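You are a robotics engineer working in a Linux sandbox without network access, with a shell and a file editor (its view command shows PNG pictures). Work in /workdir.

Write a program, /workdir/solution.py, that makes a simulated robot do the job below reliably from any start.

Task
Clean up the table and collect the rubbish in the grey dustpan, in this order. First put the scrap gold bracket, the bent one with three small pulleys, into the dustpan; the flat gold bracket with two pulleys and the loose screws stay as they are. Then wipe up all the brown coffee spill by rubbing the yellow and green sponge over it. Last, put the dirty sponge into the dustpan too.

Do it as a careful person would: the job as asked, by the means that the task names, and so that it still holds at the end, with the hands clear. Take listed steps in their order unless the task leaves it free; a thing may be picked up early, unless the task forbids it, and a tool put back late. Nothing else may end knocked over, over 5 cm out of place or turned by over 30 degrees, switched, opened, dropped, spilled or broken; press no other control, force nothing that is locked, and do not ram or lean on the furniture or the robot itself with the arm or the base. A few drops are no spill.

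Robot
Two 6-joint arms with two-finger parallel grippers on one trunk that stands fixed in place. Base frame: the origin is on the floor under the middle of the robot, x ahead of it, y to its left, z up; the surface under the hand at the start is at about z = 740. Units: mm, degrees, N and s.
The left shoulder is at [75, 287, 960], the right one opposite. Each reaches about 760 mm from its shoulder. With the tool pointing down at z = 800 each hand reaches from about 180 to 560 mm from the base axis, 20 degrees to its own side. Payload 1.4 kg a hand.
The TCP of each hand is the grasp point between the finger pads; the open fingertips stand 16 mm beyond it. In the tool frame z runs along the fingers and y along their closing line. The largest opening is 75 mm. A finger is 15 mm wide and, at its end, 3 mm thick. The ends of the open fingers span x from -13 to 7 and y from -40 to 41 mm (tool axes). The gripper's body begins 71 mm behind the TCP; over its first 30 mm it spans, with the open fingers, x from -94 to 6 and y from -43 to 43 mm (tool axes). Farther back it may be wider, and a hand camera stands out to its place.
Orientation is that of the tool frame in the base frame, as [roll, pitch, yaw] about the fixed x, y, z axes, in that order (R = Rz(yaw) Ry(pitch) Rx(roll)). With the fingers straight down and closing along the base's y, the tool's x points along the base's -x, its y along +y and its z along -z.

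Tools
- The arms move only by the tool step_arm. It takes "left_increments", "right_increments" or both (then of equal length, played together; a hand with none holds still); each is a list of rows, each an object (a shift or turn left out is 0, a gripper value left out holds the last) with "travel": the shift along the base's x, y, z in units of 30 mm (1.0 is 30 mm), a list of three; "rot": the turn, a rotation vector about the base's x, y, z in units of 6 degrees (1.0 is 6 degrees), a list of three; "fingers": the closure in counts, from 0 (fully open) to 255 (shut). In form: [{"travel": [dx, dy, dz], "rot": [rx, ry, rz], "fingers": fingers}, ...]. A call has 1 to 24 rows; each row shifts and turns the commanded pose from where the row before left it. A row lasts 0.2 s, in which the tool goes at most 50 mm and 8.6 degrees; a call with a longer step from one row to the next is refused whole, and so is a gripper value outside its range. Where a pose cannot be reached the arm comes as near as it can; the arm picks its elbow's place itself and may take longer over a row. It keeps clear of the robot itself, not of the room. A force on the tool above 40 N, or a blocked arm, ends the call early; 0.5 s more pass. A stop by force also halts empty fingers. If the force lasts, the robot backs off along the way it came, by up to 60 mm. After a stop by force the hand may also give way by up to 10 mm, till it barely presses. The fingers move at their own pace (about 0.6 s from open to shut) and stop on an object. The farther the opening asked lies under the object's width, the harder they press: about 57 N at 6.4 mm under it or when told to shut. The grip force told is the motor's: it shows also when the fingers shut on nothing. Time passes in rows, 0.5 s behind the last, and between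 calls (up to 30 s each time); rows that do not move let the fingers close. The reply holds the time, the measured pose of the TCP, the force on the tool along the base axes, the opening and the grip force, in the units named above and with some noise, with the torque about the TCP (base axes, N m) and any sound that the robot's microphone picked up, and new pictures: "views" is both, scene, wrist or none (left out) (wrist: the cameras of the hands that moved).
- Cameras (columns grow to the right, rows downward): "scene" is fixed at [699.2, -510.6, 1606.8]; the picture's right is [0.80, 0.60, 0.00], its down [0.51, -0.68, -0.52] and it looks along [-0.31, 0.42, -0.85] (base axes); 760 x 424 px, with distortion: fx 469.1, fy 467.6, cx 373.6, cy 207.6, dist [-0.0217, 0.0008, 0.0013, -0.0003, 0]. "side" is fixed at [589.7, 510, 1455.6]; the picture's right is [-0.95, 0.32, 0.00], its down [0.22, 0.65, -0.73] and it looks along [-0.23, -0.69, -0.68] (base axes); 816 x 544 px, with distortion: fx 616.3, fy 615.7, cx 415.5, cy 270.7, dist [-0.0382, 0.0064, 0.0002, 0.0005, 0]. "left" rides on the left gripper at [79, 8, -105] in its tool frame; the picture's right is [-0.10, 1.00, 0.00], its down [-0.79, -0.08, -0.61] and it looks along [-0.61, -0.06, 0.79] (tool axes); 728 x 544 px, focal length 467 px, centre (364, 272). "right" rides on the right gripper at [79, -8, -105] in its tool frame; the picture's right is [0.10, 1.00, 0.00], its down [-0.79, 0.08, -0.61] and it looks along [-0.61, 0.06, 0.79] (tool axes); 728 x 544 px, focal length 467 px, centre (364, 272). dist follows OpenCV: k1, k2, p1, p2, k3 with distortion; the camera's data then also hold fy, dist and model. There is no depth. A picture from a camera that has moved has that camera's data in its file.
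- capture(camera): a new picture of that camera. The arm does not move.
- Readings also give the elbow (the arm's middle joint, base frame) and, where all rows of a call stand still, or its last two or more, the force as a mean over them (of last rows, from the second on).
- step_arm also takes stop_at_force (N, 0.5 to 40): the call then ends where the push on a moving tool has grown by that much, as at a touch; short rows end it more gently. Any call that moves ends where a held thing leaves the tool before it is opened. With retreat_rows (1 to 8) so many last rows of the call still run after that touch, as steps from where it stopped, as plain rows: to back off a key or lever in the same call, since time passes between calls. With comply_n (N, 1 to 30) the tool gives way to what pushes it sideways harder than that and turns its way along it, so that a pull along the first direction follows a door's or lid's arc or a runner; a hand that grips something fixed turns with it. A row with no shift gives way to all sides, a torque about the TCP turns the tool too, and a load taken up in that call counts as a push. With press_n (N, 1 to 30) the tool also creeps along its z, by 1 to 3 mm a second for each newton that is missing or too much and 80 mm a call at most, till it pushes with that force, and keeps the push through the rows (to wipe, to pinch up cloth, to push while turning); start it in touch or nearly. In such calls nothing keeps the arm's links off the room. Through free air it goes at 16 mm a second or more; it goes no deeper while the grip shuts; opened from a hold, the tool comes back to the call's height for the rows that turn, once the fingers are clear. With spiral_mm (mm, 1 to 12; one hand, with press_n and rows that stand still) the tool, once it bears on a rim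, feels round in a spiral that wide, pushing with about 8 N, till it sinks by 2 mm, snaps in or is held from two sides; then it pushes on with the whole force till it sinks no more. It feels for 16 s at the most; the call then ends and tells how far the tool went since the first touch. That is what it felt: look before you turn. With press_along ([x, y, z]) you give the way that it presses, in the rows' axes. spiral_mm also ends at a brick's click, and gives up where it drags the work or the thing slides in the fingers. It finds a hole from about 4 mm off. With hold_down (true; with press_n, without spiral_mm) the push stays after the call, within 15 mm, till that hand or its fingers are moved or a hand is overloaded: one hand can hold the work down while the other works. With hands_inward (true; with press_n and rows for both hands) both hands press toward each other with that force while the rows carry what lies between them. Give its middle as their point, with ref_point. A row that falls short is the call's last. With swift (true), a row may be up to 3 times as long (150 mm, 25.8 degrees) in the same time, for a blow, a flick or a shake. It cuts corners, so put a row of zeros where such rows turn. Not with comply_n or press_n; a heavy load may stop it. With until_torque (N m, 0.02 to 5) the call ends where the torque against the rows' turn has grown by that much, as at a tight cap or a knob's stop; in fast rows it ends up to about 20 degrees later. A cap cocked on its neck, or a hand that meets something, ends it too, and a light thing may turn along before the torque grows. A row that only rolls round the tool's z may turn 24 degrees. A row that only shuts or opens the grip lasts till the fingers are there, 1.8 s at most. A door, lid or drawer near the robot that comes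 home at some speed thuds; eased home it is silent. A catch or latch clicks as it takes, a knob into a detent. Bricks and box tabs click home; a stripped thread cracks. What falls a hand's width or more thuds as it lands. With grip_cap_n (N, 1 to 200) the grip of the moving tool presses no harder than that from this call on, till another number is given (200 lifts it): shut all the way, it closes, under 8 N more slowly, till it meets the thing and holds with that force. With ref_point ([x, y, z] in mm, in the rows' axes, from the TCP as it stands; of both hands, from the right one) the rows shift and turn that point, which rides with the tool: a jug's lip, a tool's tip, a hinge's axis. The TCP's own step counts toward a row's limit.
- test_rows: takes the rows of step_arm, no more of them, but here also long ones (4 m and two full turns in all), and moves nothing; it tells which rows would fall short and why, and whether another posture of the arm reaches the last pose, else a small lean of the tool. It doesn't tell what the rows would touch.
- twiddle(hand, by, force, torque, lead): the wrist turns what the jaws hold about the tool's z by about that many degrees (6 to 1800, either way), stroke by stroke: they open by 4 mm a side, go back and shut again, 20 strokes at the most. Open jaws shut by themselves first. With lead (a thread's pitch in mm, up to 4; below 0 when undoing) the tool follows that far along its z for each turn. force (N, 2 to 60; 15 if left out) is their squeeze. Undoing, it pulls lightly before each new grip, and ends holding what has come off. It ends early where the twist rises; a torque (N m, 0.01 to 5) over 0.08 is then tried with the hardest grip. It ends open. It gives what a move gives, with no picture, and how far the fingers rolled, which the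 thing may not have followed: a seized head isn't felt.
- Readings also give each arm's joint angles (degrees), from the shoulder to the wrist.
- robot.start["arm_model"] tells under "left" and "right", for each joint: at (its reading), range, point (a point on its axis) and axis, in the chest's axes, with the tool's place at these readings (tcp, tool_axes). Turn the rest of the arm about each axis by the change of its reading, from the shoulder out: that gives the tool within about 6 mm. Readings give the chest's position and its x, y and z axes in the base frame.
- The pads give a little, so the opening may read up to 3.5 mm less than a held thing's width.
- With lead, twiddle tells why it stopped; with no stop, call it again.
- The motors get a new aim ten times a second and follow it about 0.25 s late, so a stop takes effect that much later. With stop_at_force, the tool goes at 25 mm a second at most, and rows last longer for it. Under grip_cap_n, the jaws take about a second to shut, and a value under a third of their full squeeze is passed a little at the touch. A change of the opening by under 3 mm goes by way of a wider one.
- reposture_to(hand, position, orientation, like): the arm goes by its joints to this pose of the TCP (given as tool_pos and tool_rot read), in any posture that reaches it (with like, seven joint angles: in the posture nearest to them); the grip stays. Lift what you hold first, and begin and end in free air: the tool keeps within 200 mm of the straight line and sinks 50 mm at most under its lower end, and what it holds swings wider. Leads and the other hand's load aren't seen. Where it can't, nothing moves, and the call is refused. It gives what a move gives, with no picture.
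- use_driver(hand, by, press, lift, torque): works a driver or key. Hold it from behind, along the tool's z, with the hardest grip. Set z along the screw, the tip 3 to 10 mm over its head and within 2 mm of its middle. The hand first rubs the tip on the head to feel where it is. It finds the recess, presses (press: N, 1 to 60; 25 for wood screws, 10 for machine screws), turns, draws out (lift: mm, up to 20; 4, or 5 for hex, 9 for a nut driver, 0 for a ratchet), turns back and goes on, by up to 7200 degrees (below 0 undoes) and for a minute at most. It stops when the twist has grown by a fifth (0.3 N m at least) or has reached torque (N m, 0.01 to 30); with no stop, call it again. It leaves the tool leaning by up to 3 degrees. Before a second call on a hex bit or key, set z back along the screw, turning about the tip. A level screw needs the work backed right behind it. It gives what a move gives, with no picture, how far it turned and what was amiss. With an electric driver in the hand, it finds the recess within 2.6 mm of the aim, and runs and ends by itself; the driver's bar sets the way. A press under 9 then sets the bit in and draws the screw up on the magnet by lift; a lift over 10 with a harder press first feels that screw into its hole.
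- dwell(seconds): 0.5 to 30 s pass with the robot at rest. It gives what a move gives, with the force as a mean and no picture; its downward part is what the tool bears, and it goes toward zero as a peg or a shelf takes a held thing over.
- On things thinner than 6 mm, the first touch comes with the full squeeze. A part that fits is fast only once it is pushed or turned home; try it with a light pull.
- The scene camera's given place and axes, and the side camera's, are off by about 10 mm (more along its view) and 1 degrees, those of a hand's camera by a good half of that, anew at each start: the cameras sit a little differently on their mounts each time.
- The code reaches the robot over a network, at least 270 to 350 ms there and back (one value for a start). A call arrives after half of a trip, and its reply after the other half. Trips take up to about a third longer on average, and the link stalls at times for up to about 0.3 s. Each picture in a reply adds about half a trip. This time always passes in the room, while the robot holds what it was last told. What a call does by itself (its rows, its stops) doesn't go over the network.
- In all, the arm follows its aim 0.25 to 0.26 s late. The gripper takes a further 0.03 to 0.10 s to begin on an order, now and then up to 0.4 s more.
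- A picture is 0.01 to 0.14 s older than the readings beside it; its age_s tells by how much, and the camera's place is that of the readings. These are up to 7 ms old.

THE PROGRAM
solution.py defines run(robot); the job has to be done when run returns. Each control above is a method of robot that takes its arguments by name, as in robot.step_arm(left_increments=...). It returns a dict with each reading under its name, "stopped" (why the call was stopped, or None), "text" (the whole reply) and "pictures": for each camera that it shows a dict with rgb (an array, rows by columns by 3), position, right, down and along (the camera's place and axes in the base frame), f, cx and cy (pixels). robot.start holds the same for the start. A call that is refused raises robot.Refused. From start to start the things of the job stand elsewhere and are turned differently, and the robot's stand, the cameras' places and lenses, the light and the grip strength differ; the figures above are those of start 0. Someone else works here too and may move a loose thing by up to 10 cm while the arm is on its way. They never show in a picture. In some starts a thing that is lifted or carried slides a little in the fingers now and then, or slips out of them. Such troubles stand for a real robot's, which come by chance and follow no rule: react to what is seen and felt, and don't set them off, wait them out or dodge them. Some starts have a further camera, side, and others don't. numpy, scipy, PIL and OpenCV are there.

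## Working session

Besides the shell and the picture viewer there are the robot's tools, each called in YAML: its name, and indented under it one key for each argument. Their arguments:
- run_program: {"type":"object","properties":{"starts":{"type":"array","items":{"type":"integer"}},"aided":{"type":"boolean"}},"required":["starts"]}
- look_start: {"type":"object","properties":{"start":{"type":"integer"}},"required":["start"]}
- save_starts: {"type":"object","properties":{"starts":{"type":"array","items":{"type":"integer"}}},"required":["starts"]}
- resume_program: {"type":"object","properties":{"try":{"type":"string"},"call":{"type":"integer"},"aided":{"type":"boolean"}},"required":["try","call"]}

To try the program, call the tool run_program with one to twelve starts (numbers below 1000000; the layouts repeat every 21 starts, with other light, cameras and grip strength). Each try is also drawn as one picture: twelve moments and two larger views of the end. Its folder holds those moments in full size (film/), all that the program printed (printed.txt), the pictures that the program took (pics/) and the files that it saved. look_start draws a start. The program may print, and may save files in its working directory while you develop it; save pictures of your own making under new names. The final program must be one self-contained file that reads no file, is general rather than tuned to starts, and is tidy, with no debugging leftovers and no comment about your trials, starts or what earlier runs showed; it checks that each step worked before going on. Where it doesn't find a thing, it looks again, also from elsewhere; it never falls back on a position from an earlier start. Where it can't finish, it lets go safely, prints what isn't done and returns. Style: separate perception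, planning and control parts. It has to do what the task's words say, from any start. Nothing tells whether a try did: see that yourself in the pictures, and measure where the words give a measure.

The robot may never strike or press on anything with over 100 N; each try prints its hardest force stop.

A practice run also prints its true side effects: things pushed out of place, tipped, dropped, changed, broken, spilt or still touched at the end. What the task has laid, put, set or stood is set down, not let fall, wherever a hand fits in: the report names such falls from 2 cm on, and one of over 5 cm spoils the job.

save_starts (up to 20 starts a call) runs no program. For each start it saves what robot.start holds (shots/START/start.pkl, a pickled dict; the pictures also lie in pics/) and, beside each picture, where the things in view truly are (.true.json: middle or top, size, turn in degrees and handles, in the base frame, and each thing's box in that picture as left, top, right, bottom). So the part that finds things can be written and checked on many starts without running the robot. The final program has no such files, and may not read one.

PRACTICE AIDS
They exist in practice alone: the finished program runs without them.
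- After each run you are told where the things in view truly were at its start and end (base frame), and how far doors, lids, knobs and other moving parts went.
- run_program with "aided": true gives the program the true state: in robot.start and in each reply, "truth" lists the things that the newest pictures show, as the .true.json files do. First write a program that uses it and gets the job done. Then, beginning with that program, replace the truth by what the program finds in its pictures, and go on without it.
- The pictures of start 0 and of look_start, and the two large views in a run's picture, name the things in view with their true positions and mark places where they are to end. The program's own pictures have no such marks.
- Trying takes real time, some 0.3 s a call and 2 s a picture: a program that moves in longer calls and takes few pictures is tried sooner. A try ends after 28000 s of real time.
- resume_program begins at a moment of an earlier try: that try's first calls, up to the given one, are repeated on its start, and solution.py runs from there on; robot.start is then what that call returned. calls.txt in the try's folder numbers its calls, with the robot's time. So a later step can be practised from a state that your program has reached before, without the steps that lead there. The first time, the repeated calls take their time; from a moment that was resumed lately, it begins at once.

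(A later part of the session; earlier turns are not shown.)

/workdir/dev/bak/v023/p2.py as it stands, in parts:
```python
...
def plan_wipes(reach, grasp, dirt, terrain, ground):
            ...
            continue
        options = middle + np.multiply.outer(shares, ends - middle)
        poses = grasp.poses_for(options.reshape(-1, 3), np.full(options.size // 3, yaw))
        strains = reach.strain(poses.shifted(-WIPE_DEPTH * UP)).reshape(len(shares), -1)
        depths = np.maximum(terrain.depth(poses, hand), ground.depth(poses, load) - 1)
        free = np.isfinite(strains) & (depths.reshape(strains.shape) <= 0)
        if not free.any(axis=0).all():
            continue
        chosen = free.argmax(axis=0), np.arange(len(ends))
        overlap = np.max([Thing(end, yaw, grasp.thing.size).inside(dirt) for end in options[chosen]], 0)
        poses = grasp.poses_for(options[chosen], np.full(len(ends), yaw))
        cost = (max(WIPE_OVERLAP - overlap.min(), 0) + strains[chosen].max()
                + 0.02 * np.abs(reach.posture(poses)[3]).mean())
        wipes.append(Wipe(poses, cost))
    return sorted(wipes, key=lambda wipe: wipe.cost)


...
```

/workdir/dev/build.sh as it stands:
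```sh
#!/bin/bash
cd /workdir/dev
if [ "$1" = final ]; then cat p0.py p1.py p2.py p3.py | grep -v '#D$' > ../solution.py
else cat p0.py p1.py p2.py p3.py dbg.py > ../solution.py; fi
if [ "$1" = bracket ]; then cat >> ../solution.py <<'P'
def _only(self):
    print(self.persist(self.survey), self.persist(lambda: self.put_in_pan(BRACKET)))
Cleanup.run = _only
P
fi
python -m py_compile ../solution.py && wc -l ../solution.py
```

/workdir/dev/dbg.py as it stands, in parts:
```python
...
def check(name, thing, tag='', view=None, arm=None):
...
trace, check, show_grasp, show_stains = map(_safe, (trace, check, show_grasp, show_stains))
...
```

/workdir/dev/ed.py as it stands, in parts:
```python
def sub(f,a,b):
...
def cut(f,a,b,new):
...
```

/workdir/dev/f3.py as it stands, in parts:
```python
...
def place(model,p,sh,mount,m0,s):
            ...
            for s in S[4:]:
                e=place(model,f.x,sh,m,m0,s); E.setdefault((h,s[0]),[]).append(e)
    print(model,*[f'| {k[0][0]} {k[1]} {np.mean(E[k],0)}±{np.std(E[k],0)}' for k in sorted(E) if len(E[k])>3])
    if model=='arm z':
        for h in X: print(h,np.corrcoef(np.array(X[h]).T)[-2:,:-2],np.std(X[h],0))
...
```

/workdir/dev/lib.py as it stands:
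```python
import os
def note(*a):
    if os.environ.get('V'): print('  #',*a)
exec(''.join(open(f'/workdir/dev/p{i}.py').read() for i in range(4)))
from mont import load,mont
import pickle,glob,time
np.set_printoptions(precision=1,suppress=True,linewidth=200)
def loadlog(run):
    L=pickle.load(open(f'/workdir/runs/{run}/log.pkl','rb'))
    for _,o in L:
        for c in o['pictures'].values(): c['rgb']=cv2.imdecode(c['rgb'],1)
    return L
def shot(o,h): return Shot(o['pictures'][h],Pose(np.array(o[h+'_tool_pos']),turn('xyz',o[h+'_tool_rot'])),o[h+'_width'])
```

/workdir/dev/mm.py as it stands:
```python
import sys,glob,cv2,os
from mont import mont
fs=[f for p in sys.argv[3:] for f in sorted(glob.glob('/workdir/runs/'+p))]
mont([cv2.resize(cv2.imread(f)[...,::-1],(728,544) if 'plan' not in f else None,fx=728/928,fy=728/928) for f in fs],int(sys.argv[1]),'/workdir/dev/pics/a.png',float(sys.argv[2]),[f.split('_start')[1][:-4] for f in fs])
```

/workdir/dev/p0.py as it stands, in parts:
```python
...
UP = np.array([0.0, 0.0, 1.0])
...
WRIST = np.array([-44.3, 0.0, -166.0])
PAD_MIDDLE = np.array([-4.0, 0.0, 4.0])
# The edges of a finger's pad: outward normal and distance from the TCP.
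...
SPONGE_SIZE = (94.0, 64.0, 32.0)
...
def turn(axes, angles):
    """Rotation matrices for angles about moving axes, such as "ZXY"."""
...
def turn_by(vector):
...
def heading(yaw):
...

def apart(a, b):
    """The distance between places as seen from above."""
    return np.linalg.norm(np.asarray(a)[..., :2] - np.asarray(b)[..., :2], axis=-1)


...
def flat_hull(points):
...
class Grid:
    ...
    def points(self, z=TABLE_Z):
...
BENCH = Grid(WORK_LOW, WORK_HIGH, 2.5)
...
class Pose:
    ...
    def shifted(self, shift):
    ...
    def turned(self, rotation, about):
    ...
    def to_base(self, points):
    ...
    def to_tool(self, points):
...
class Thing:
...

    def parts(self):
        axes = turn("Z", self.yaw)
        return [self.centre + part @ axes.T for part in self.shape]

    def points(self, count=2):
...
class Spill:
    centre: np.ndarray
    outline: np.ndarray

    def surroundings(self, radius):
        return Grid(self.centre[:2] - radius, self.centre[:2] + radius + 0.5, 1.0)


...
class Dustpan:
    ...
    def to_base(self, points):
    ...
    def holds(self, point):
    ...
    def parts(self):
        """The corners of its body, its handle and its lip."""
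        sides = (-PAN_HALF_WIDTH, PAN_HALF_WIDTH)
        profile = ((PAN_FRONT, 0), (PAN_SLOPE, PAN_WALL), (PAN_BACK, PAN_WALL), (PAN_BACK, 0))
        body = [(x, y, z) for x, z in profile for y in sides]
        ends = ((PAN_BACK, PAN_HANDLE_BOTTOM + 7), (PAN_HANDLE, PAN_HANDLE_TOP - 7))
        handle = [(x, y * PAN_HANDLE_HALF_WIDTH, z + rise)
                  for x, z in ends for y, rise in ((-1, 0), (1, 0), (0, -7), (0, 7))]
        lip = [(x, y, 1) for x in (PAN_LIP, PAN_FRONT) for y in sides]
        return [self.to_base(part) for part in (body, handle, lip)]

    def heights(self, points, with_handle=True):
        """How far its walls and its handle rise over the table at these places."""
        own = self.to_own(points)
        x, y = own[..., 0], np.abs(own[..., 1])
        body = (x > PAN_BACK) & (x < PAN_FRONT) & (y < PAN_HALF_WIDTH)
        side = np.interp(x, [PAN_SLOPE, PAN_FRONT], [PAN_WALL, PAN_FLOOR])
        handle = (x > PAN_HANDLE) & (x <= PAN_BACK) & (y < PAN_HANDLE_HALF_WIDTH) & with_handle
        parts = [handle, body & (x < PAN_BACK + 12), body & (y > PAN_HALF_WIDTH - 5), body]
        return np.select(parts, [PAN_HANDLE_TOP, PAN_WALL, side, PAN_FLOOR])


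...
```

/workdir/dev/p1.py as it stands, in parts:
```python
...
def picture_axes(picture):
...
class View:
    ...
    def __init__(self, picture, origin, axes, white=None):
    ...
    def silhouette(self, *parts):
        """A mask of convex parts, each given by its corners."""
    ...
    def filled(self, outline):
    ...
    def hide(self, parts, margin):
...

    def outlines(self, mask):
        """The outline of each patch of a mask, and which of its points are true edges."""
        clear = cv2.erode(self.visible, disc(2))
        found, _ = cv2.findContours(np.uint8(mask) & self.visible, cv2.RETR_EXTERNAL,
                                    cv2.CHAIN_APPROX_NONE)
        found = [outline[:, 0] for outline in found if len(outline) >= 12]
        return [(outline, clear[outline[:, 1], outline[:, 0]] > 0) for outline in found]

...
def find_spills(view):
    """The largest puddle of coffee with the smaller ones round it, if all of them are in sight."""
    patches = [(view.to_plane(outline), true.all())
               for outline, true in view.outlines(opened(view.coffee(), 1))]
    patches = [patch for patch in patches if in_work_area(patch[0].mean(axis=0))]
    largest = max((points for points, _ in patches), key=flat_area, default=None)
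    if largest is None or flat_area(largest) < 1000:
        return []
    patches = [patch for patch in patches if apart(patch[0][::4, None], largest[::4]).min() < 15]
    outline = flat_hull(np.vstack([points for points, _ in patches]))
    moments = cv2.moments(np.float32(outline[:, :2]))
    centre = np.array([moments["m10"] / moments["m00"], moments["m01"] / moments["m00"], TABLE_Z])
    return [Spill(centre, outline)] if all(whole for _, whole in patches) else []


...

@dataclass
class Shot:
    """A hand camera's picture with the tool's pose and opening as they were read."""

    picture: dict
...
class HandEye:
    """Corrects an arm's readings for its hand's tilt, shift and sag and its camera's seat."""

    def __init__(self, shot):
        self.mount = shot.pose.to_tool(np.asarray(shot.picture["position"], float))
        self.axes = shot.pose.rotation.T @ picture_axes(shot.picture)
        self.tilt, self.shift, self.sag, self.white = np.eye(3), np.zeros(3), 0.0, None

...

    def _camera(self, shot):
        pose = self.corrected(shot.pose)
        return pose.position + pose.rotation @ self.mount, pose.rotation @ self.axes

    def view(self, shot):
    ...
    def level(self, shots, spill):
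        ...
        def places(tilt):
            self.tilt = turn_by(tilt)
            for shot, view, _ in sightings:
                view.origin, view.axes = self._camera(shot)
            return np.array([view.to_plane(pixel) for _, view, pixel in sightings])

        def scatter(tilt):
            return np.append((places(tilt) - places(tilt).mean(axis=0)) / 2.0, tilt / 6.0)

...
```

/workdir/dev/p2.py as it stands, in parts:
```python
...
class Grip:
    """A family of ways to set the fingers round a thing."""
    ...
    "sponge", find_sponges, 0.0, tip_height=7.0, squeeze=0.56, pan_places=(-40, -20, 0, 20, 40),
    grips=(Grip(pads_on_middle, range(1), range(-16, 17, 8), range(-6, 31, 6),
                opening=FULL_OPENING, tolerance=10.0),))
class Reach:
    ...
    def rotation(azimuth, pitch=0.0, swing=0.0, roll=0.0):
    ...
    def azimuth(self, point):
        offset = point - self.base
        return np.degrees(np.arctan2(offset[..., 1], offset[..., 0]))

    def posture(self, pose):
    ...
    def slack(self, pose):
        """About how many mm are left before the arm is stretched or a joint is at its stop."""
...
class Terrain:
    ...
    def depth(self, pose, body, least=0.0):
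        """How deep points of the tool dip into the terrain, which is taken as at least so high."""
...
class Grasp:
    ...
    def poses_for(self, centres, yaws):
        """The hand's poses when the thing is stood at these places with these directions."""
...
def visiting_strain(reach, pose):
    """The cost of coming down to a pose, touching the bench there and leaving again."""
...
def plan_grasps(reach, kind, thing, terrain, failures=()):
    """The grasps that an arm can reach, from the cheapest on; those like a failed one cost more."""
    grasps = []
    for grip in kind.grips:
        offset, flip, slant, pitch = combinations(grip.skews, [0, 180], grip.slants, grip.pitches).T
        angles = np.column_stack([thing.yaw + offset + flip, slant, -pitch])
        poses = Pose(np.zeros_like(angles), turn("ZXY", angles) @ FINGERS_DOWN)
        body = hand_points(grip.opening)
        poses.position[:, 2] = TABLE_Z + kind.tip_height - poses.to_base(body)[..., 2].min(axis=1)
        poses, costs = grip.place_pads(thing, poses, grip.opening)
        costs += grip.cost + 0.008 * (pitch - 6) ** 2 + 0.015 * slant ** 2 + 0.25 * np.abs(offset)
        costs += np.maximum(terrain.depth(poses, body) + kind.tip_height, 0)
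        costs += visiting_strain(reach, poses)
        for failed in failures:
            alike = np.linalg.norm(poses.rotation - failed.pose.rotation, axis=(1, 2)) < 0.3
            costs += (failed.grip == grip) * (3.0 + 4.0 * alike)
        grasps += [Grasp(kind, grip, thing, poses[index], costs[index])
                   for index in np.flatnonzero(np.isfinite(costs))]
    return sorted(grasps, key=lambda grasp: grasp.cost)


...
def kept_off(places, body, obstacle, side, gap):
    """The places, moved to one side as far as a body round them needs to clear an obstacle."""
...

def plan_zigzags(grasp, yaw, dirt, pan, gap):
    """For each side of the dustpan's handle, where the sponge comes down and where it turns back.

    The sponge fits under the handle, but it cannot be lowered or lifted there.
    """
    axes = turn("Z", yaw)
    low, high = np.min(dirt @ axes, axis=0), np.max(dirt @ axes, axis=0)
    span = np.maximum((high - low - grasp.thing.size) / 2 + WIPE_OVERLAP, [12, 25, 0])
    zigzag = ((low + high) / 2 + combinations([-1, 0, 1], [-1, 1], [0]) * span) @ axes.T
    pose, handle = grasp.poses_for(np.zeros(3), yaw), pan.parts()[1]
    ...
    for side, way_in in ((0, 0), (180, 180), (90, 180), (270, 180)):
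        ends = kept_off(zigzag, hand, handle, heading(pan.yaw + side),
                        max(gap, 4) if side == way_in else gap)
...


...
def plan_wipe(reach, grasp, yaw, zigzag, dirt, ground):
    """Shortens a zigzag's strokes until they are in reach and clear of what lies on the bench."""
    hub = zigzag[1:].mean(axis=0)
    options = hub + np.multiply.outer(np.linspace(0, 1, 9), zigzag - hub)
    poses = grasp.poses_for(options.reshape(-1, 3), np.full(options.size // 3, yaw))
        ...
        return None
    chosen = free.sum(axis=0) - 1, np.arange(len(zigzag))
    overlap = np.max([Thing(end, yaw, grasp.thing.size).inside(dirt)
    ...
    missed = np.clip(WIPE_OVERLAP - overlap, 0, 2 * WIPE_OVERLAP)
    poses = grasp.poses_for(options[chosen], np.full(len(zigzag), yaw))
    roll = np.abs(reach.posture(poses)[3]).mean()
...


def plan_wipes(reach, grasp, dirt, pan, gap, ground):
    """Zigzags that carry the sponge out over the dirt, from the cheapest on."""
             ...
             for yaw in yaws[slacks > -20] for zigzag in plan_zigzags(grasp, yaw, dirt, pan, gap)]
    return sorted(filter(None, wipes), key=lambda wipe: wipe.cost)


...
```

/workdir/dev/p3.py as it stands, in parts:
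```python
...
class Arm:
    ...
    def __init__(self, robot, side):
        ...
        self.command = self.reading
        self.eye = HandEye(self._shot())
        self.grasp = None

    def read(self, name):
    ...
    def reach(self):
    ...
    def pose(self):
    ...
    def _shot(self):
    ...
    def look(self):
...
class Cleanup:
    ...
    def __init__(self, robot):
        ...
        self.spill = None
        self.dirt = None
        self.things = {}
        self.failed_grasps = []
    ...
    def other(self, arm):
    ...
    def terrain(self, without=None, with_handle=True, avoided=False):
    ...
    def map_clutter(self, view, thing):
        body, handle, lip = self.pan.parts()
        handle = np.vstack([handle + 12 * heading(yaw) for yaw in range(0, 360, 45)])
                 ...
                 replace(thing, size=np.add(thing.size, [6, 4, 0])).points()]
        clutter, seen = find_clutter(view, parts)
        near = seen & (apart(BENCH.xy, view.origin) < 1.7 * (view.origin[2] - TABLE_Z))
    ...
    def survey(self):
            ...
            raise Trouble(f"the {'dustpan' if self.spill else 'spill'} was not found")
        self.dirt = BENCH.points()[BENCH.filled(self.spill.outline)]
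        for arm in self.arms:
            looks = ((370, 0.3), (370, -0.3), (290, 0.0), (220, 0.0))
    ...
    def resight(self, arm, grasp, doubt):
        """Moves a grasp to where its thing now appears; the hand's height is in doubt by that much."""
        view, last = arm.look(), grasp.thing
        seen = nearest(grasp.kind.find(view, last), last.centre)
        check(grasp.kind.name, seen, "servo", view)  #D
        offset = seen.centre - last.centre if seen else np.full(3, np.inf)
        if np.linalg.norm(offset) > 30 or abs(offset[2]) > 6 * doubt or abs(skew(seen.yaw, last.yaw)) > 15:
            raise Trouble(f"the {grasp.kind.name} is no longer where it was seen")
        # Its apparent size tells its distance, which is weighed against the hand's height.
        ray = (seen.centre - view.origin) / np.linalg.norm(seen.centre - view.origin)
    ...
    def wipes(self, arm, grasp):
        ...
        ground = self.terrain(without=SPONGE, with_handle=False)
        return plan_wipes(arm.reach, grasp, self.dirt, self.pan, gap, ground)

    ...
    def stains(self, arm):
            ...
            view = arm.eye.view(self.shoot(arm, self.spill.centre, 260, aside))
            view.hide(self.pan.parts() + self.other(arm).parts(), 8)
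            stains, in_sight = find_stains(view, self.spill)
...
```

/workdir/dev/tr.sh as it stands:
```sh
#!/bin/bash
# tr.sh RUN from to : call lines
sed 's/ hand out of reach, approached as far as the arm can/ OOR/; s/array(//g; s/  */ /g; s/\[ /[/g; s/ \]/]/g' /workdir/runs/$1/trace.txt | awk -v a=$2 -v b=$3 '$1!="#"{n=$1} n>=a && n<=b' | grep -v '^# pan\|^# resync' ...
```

```bash
cd /workdir/dev; sed -i "s/^for model in .*/for model in ('arm','arm L100','arm L166','arm L240','arm z L100','arm z L166','arm z L240','joint L166','joint z L166','wrist z L166'):/; s/append(e)$/append(e-e0)/; s/if model=='arm z':/if model=='arm z L166':/" f3.py; python f3.py | head -14
```

```text
arm | l res [2. 0.]±[1.4 0. ] | l spill [-2.4 -4.4]±[2.9 6.4] | l sponge [-2.7  1.1]±[2.3 3.2] | r bracket [ 3.  -2.4]±[3.2 6.6] | r res [1.4 0. ]±[0.8 0. ] | r spill [-1.4  4.9]±[2.7 7.2]
arm L100 | l res [ 1.5 -0. ]±[0.8 0. ] | l spill [-5.5 -4.5]±[6.5 5.8] | l sponge [-2.7  0.3]±[2.7 2.3] | r bracket [ 2.3 -2.6]±[3. 5.] | r res [1. 0.]±[0.5 0. ] | r spill [-1.4  3.1]±[6.5 5.8]
arm L166 | l res [1.3 0. ]±[0.6 0. ] | l spill [-7.3 -4.6]±[8.7 6.1] | l sponge [-2.6 -0.2]±[3.1 2. ] | r bracket [ 2.  -2.8]±[3.1 4.4] | r res [0.9 0. ]±[0.5 0. ] | r spill [-1.2  2.2]±[8.9 5.7]
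arm L240 | l res [1.2 0. ]±[0.5 0. ] | l spill [-9.1 -4.8]±[10.8  6.9] | l sponge [-2.4 -0.7]±[3.6 2. ] | r bracket [ 1.7 -3. ]±[3.3 4.1] | r res [1. 0.]±[0.5 0. ] | r spill [-1.   1.3]±[11.2  6.2]
arm z L100 | l res [ 0.8 -3.5]±[0.4 2.7] | l spill [-3.4 -6.4]±[5.5 6.6] | l sponge [-3.3  1.2]±[2.8 2.7] | r bracket [ 2.3 -2.4]±[3.  5.5] | r res [0.7 0.5]±[0.4 2.3] | r spill [-1.8  2.9]±[5.5 6.8]
arm z L166 | l res [ 0.8 -2.9]±[0.3 1.9] | l spill [-5.2 -6.5]±[8.4 6.3] | l sponge [-3.1  0.7]±[3.2 2.3] | r bracket [ 1.9 -2.4]±[3.1 4.6] | r res [0.7 0.9]±[0.4 1.8] | r spill [-2.   1.6]±[8.5 6. ]
left [[ 0.6 -1.   0.4  0.5 -0.2  0.1  0.3]
 [ 0.9 -0.7  0.1  0.2 -0.4  0.2  0.2]] [1.6 2.4 1.6 1.9 4.6 3.8 4.9 8.4 6.3]
right [[-0.6 -1.  -0.1  0.1 -0.1  0.2 -0. ]
 [ 0.8  0.6  0.  -0.4 -0.1 -0.   0.1]] [1.5 2.5 1.5 1.8 6.9 3.6 6.5 8.5 6. ]
arm z L240 | l res [ 0.8 -2.4]±[0.3 1.6] | l spill [-7.  -6.5]±[11.2  6.6] | l sponge [-2.9  0.1]±[3.6 2.3] | r bracket [ 1.6 -2.5]±[3.3 4.2] | r res [0.7 1.2]±[0.4 1.8] | r spill [-2.1  0.3]±[11.7  6.1]
joint L166 | l res [1.2 0. ]±[0.6 0. ] | l spill [-7.  -4.2]±[8.9 6.2] | l sponge [-2.   0.9]±[2.2 1.7] | r bracket [ 1.5 -2.4]±[4.1 4.4] | r res [0.9 0. ]±[0.4 0. ] | r spill [-1.2  2.3]±[8.9 5.7]
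joint z L166 | l res [ 0.7 -2.8]±[0.3 1.9] | l spill [-5. -6.]±[8.5 6.5] | l sponge [-2.5  1.7]±[2.4 2.1] | r bracket [ 1.5 -2.1]±[4.1 4.6] | r res [0.7 0.9]±[0.3 1.7] | r spill [-2.   1.7]±[8.6 6. ]
wrist z L166 | l res [ 0.7 -2.9]±[0.3 1.9] | l spill [-4.9 -6. ]±[8.7 6.4] | l sponge [-2.8  1.8]±[2.8 1.9] | r bracket [ 2.1 -2.2]±[3.  4.5] | r res [0.7 0.9]±[0.3 1.7] | r spill [-2.   1.6]±[8.6 6. ]
```

```bash
cd /workdir/dev; ./tr.sh 024_start59 176 188 230;  ./tr.sh 024_start59 33 38 130; python mm.py 4 0.5 '024_start59/d030*' '024_start59/d024*' '024_start61/d*stains*'
```

```text
176 r t 313.8 n 1 p [371.1 12.8 773.1] e [-8.6 -7.8 11.5] [-0.3 1. -0.7] f [-5.5 -6.9 6.2] w 74.7 0.1 sl 83 
177 r t 314.8 n 1 p [371.5 13.7 772.4] e [-8.1 -9.7 16.8] [-0.6 1.1 -1.1] f [-5.1 -7.9 10.1] w 74.6 0.0 sl 83 
178 r t 315.9 n 1 p [371.6 13.9 773.3] e [-8. -9.5 9.8] [-0.7 1.1 -1.] f [-3. -5.2 6.1] w 74.5 0.6 sl 83 
# touch 4.45 0.0
179 r t 317.0 n 1 p [371.6 13.9 773.2] e [-8. -9.5 9.7] [-0.7 1.1 -1.] f [-2.8 -5.7 6.6] w 74.8 0.1 sl 83 
# check sponge servo ([365.6, 0.6, 756.]), 57, [94., 64., 32.]), True)
# offset [-4.2 -2.1 0.] -1.69
# miss [-3.5 2.8 0.]
180 r t 318.4 n 2 p [370.6 16.7 776.5] e [-9. -6.7 -3.7] [-0.6 0.9 -0.5] f [-2.5 -1.9 -1.1] w 74.6 0.2 sl 83 
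181 r t 319.5 n 1 p [369.7 16.6 777.1] e [-9.9 -6.8 -7.1] [-0.7 1.1 -0.4] f [-0.4 0. -2.4] w 74.6 0.3 sl 83 
182 r t 320.5 n 1 p [370.8 17.4 781.] e [-8.8 -6. -7.2] [-0.6 0.9 -0.4] f [3. 1.5 -3.6] w 74.5 0.0 sl 83 
183 r t 323.9 n 4 p [375.6 20.6 785.8] e [-4. -2.8 -2.4] [0. -0. -0.3] f [0.1 -1.5 1.7] w 39.7 2.5 sl 83 stopped in row 2 (right hand): the held thing left the tool; the commanded pose is now the measured one stopped in row 2 (rig
185 r t 326.7 n 4 p [375.8 20.9 786.2] e [0.2 0.3 0.4] [0. 0. 0.] f [0.7 0.3 0.1] w 36.3 2.4 sl 82 
186 r t 328.6 n 4 p [376.7 21.3 786.6] e [1.1 0.7 0.8] [0.2 -0.2 -0.] f [0.4 0. -0.3] w 75.1 0.1 sl 82 
187 r t 330.6 n 6 p [376.6 -9.2 843.3] e [0.3 0.2 -6.3] [-0.6 0.3 -0.1] f [3. 3.3 -2.6] w 75.1 0.0 sl 92 
# TROUBLE the fingers missed the sponge
# check sponge rough ([364.3, 7.4, 756.]), 58, [94., 64., 32.]), False)
33 r t 67.2 n 2 p [616.1 -169. 783.8] e [-2.5 -0.1 2.6] [0.2 -0.7 0.1] f [-7.5 -3. 1.9] w 56.3 0.0 sl 37 
34 r t 68.4 n 2 p [620.9 -169.1 777.5] e [-3.2 0.7 4.1] [0.1 -0.8 -0.1] f [-4.4 -1.9 1.8] w 56.3 0.0 sl 33 
35 r t 69.4 n 1 p [625.1 -169.9 774.] e [-2.6 1.2 6.6] [0.1 -1. -0.1] f [-7.7 -2.7 1.4] w 56.3 0.1 sl 30 
36 r t 70.4 n 1 p [625.7 -170.1 773.3] e [-4.1 2.2 11.9] [-0. -0.5 0.2] f [-10.8 -2.6 4.7] w 56.3 0.1 sl 29 
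37 r t 71.5 n 1 p [626.1 -170.4 772.4] e [-5.7 2.9 17.] [0. -0.2 0.5] f [-14.2 -3.8 6.1] w 56.3 0.0 sl 28 
38 r t 72.5 n 1 p [626.3 -170.4 773.6] e [-5.5 2.9 10.8] [0. -0.2 0.5] f [-8.7 -1.4 4.] w 56.3 0.0 sl 27 
# touch 11.78 -0.88
```

View /workdir/dev/pics/a.png

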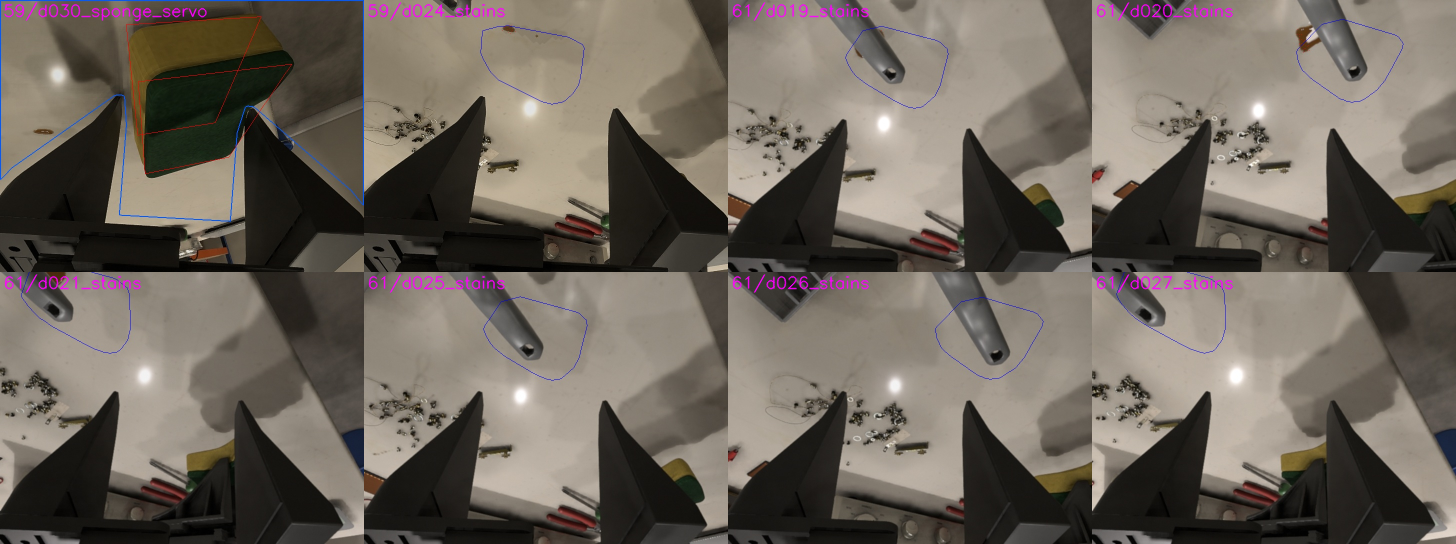

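```bash
cd /workdir/dev; cat > e8.py <<'E'
from ed import *
cut('p1.py','''    def __init__(self, shot):
        self.mount''','    def _camera(','''    def __init__(self, shot, shoulder):
        self.mount = shot.pose.to_tool(np.asarray(shot.picture["position"], float))
        self.axes = shot.pose.rotation.T @ picture_axes(shot.picture)
        self.shoulder, self.white = shoulder, None
        self.tilt, self.shift, self.sag = np.zeros(3), np.zeros(3), 0.0

    def _tilted(self, pose, tilt):
        """The pose turned about the wrist, by a rotation vector that swings round with the arm."""
        wrist = pose.position + pose.rotation @ WRIST
        return pose.turned(turn_by(turn("Z", bearing(wrist - self.shoulder)) @ tilt), wrist)

    def corrected(self, pose):
        return self._tilted(pose, self.tilt).shifted(self.shift - self.sag * UP)

    def as_read(self, pose):
        return self._tilted(pose.shifted(self.sag * UP - self.shift), -self.tilt)

''')
sub('p1.py','self.tilt = turn_by(tilt)','self.tilt = tilt')
sub('p1.py','/ 2.0, tilt / 6.0)','/ 1.5, tilt / 4.0)')
sub('p0.py','''def apart(a, b):''','''def bearing(offset):
    return np.degrees(np.arctan2(offset[..., 1], offset[..., 0]))


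def apart(a, b):''')
sub('p2.py','''        offset = point - self.base
        return np.degrees(np.arctan2(offset[..., 1], offset[..., 0]))
''','''        return bearing(point - self.base)
''')
sub('p3.py','HandEye(self._shot())','HandEye(self._shot(), self.shoulder)')
sub('p0.py','''    def parts(self):
        """The corners of its body, its handle and its lip."""''','''    def parts(self, margin=0.0):
        """The corners of its body, its handle and its lip, widened by a margin."""''')
sub('p0.py','''        return [self.to_base(part) for part in (body, handle, lip)]
''','''        rim = np.array([margin * heading(yaw) for yaw in (range(0, 360, 45) if margin else [0])])
        return [np.vstack(self.to_base(part) + rim[:, None]) for part in (body, handle, lip)]
''')
cut('p3.py','''        body, handle, lip = self.pan.parts()''','''        clutter, seen =''','''        parts = [*self.pan.parts(margin=15), 1.3 * self.spill.outline - 0.3 * self.spill.centre,
                 replace(thing, size=np.add(thing.size, [6, 4, 0])).points()]
''')
sub('p3.py','view.hide(self.pan.parts() + self.other(arm).parts(), 8)','view.hide(self.pan.parts(margin=4) + self.other(arm).parts(), 2)')
sub('p2.py','Grip(pads_on_middle, range(1), range(-16, 17, 8),','Grip(pads_on_middle, range(1), range(-8, 9, 4),')
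sub('p0.py','''PAD_MIDDLE =''','''CAMERA = np.array([79.0, 0.0, -105.0])
PAD_MIDDLE =''')
sub('p2.py','''        costs += visiting_strain(reach, poses)
        for failed''','''        costs += 0.3 * np.maximum(terrain.depth(poses, line_of_sight), 0)
        costs += visiting_strain(reach, poses)
        for failed''')
sub('p2.py','''    grasps = []
    for grip''','''    line_of_sight = np.outer(np.linspace(0.3, 0.9, 7), CAMERA)
    grasps = []
    for grip''')
sub('p3.py','''        view, last = arm.look(), grasp.thing
''','''        view, last = arm.look(), grasp.thing
        if not self.pan.holds(last.centre):
            view.hide(self.pan.parts_before(last.centre, view.origin), 2)
            if view.share_in_sight(last) < 0.45:
                check(grasp.kind.name, last, "blind", view)  #D
                return grasp
''')
sub('p1.py','''    def outlines(self, mask):''','''    def share_in_sight(self, thing):
        return cv2.mean(self.visible, self.silhouette(*thing.parts() or [thing.points()]))[0]

    def outlines(self, mask):''')
sub('p0.py','''    def heights(self, points, with_handle=True):''','''    def parts_before(self, place, eye):
        """Those of its parts that stand near the line of sight to a place."""
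        line = np.linspace(place, eye, 12)[3:, :2]
        return [part for part in self.parts(margin=5)
                if max(cv2.pointPolygonTest(np.float32(flat_hull(part)[:, :2]), tuple(point), True)
                       for point in line) > -15]

    def heights(self, points, with_handle=True):''')
# wipe anchor
sub('p2.py','def plan_zigzags(grasp, yaw, dirt, pan, gap):','def plan_zigzags(grasp, yaw, spill, pan, gap):')
cut('p2.py','''    """For each side of the dustpan's handle, where''','''    span = ''','''    """For each side of the dustpan's handle: a hub, a place to come down at, and the stroke ends.

    The sponge fits under the handle, but it cannot be lowered or lifted there.
    """
    axes = turn("Z", yaw)
    low, high = np.min(spill.dirt @ axes, axis=0), np.max(spill.dirt @ axes, axis=0)
''')
cut('p2.py','''        ends = kept_off(zigzag''','''

@dataclass
class Wipe''','''        places = kept_off(np.vstack([spill.centre, zigzag]), hand, handle, heading(pan.yaw + side),
                          max(gap, 4) if side == way_in else gap)
        if apart(places[0], spill.centre) < SPONGE_SIZE[0]:
            entry = kept_off(places[0], loaded, handle, heading(pan.yaw + way_in), 30)
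            yield np.insert(places, 1, entry, axis=0)
''')
sub('p2.py','''    """Shortens a zigzag's strokes until they are in reach and clear of what lies on the bench."""
    hub = zigzag[1:].mean(axis=0)
    options = hub + np.multiply.outer(np.linspace(0, 1, 9), zigzag - hub)''','''    """Draws a zigzag in toward its hub until it is in reach and clear of what lies on the bench."""
    hub, ends = zigzag[0], zigzag[1:]
    options = hub + np.multiply.outer(np.linspace(0, 1, 9), ends - hub)''')
sub('p2.py','np.arange(len(zigzag))','np.arange(len(ends))')
sub('p2.py','np.full(len(zigzag), yaw)','np.full(len(ends), yaw)')
cut('p2.py','def plan_wipes(','    return sorted(filter','''def plan_wipes(reach, grasp, spill, pan, gap, ground):
    """Zigzags that carry the sponge out over what is left of a spill, from the cheapest on."""
    yaws = grasp.thing.yaw + np.arange(-180, 180, 15)
    slacks = reach.slack(grasp.poses_for(spill.centre, yaws))
    wipes = [plan_wipe(reach, grasp, yaw, zigzag, spill.dirt, ground)
             for yaw in yaws[slacks > -20] for zigzag in plan_zigzags(grasp, yaw, spill, pan, gap)]
''')
sub('p0.py','''    outline: np.ndarray

    def surr''','''    outline: np.ndarray
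    dirt: np.ndarray  # places that are still to be wiped

    def surr''')
sub('p1.py','''    return [Spill(centre, outline)] if all''','''    dirt = BENCH.points()[BENCH.filled(outline)]
    return [Spill(centre, outline, dirt)] if all''')
sub('p3.py','''        self.dirt = None
''','')
sub('p3.py','''        self.dirt = BENCH.points()[BENCH.filled(self.spill.outline)]
''','')
sub('p3.py','grasp, self.dirt, self.pan','grasp, self.spill, self.pan')
s=open('p3.py').read().replace('self.dirt','self.spill.dirt'); open('p3.py','w').write(s)
E
python e8.py; ./build.sh; ./mk.sh 19 17:panNear 13:panNear 12 8:slipB,moveS 4:noside,slipW; cat c2.py
```

```text
1769 ../solution.py
== 19|DONE|  calls 206 dirt 0 {'B': ([42., 66.]), 'S': ([ 44., -22.])} fall {'B': 5, 'S': 5} panhits 0 unused set() 29s|
== 17:panNear|TROUBLE some coffee is left on the table|DONE|  calls 330 dirt 0 {'B': ([44., 55.]), 'S': ([ 47., -41.])} fall {'B': 5, 'S': 5} panhits 55 unused set() 28s|
== 13:panNear|TROUBLE some coffee is left on the table|DONE|  calls 330 dirt 0 {'B': ([ 43., -55.]), 'S': ([44., 38.])} fall {'B': 5, 'S': 5} panhits 70 unused set() 28s|
== 12|DONE|  calls 191 dirt 0 {'B': ([46., 49.]), 'S': ([ 45., -42.])} fall {'B': 5, 'S': 5} panhits 0 unused set() 23s|
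== 8:slipB,moveS|TROUBLE the right arm was stopped: the held thing left the tool|TROUBLE the bracket is not in the hand|TROUBLE the sponge is no longer where it was seen|DONE|  calls 249 dirt 0 {'B': ([47., 64.]), 'S': ([ 47., -39.])} fall {'B': 5, 'S': 5} panhits 0 unused set() 32s|
== 4:noside,slipW|TROUBLE the left arm was stopped: the held thing left the tool|DONE|  calls 243 dirt 0 {'B': ([ 46., -69.]), 'S': ([47., 19.])} fall {'B': 5, 'S': 5} panhits 0 unused {'noside'} 37s|
from lib import *
import sys,re
ims=[]
for run in sys.argv[1:]:
    L=loadlog(run); n=0; tilt=[]
    T=open(f'/workdir/runs/{run}/trace.txt').read().split('\n')
    for l in T:
        if re.match(r'\d+ [lr] t',l): n=int(l.split()[0]); side=l.split()[1]
        if l.startswith('# tilt'): tilt.append(np.array(l.split('[')[1].split(']')[0].split(),float))
        if l.startswith('# pan'): pan=l
        if 'bracket examine' in l: break
    h='right' if side=='r' else 'left'
    class R: start=L[0][1]
    J=Cleanup(R); arm=J.arms[h=='right']
    arm.eye.seat_camera([shot(o,h) for k,o in L[1:] if h in o['pictures']][:4]); arm.eye.tilt=turn_by(tilt[h=='right'])
    J.pan=Dustpan(np.array(pan.split('[')[1].split(']')[0].split(),float),float(pan.split(']')[1].split()[0]))
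    o=[o for k,o in L if k==n-1][0]; s=shot(o,h); v=arm.eye.view(s)
    b=min([t for t in find_brackets(v) if t.whole],key=lambda t:-t.size[1]); J.map_clutter(v,b); J.things[BRACKET]=b
    arm=J.arms[1]; t0=time.time(); g=J.best_grasp(arm,BRACKET,b,J.spots_in_pan)
    e=Rotation.from_matrix(g.pose.rotation @ FINGERS_DOWN).as_euler('ZXY', degrees=True)
    print(run,np.array(b.size),'cost %.1f'%g.cost,'skew',round(skew(e[0],b.yaw)),e[1:],'open',g.grip.opening,[round(min([h.cost for h in plan_grasps(arm.reach,BRACKET,b,J.terrain(without=BRACKET)) if h.grip==gr],default=0)) for gr in BRACKET.grips],'flip',abs((e[0]-b.yaw+180)%360-180)>90,arm.reach.posture(g.pose),'slack %.0f'%arm.reach.slack(g.pose),'%.1fs'%(time.time()-t0))
    G=Grid(b.centre[:2]-80,b.centre[:2]+80,0.5); im=v.top_down(np.uint8(s.picture['rgb']),G,745).copy()
    m=BENCH.sample(J.clutter,G.points()); im[m]=im[m]*0.6+np.array([0,60,100])
    P=g.pose.to_base(hand_points(g.grip.opening))
    for p in P[P[:,2]<775]:
        u=(p[:2]-G.low)/G.cell; hh=int(np.clip((p[2]-740)*7,0,255)); cv2.circle(im,(int(u[1]),int(u[0])),2,(255-hh,0,hh),-1)
    for q in b.parts(): cv2.polylines(im,[cv2.convexHull(np.int32((q[:,:2]-G.low)[:,::-1]/G.cell))],True,(0,255,0))
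    im=np.ascontiguousarray(im[:320,:320][::-1,::-1]); cv2.putText(im,run,(3,14),0,.5,(255,0,255)); ims.append(im)
while len(ims)%5: ims.append(ims[0]*0)
cv2.imwrite('pics/a.png',np.vstack([np.hstack(ims[i:i+5]) for i in range(0,len(ims),5)])[...,::-1])
```

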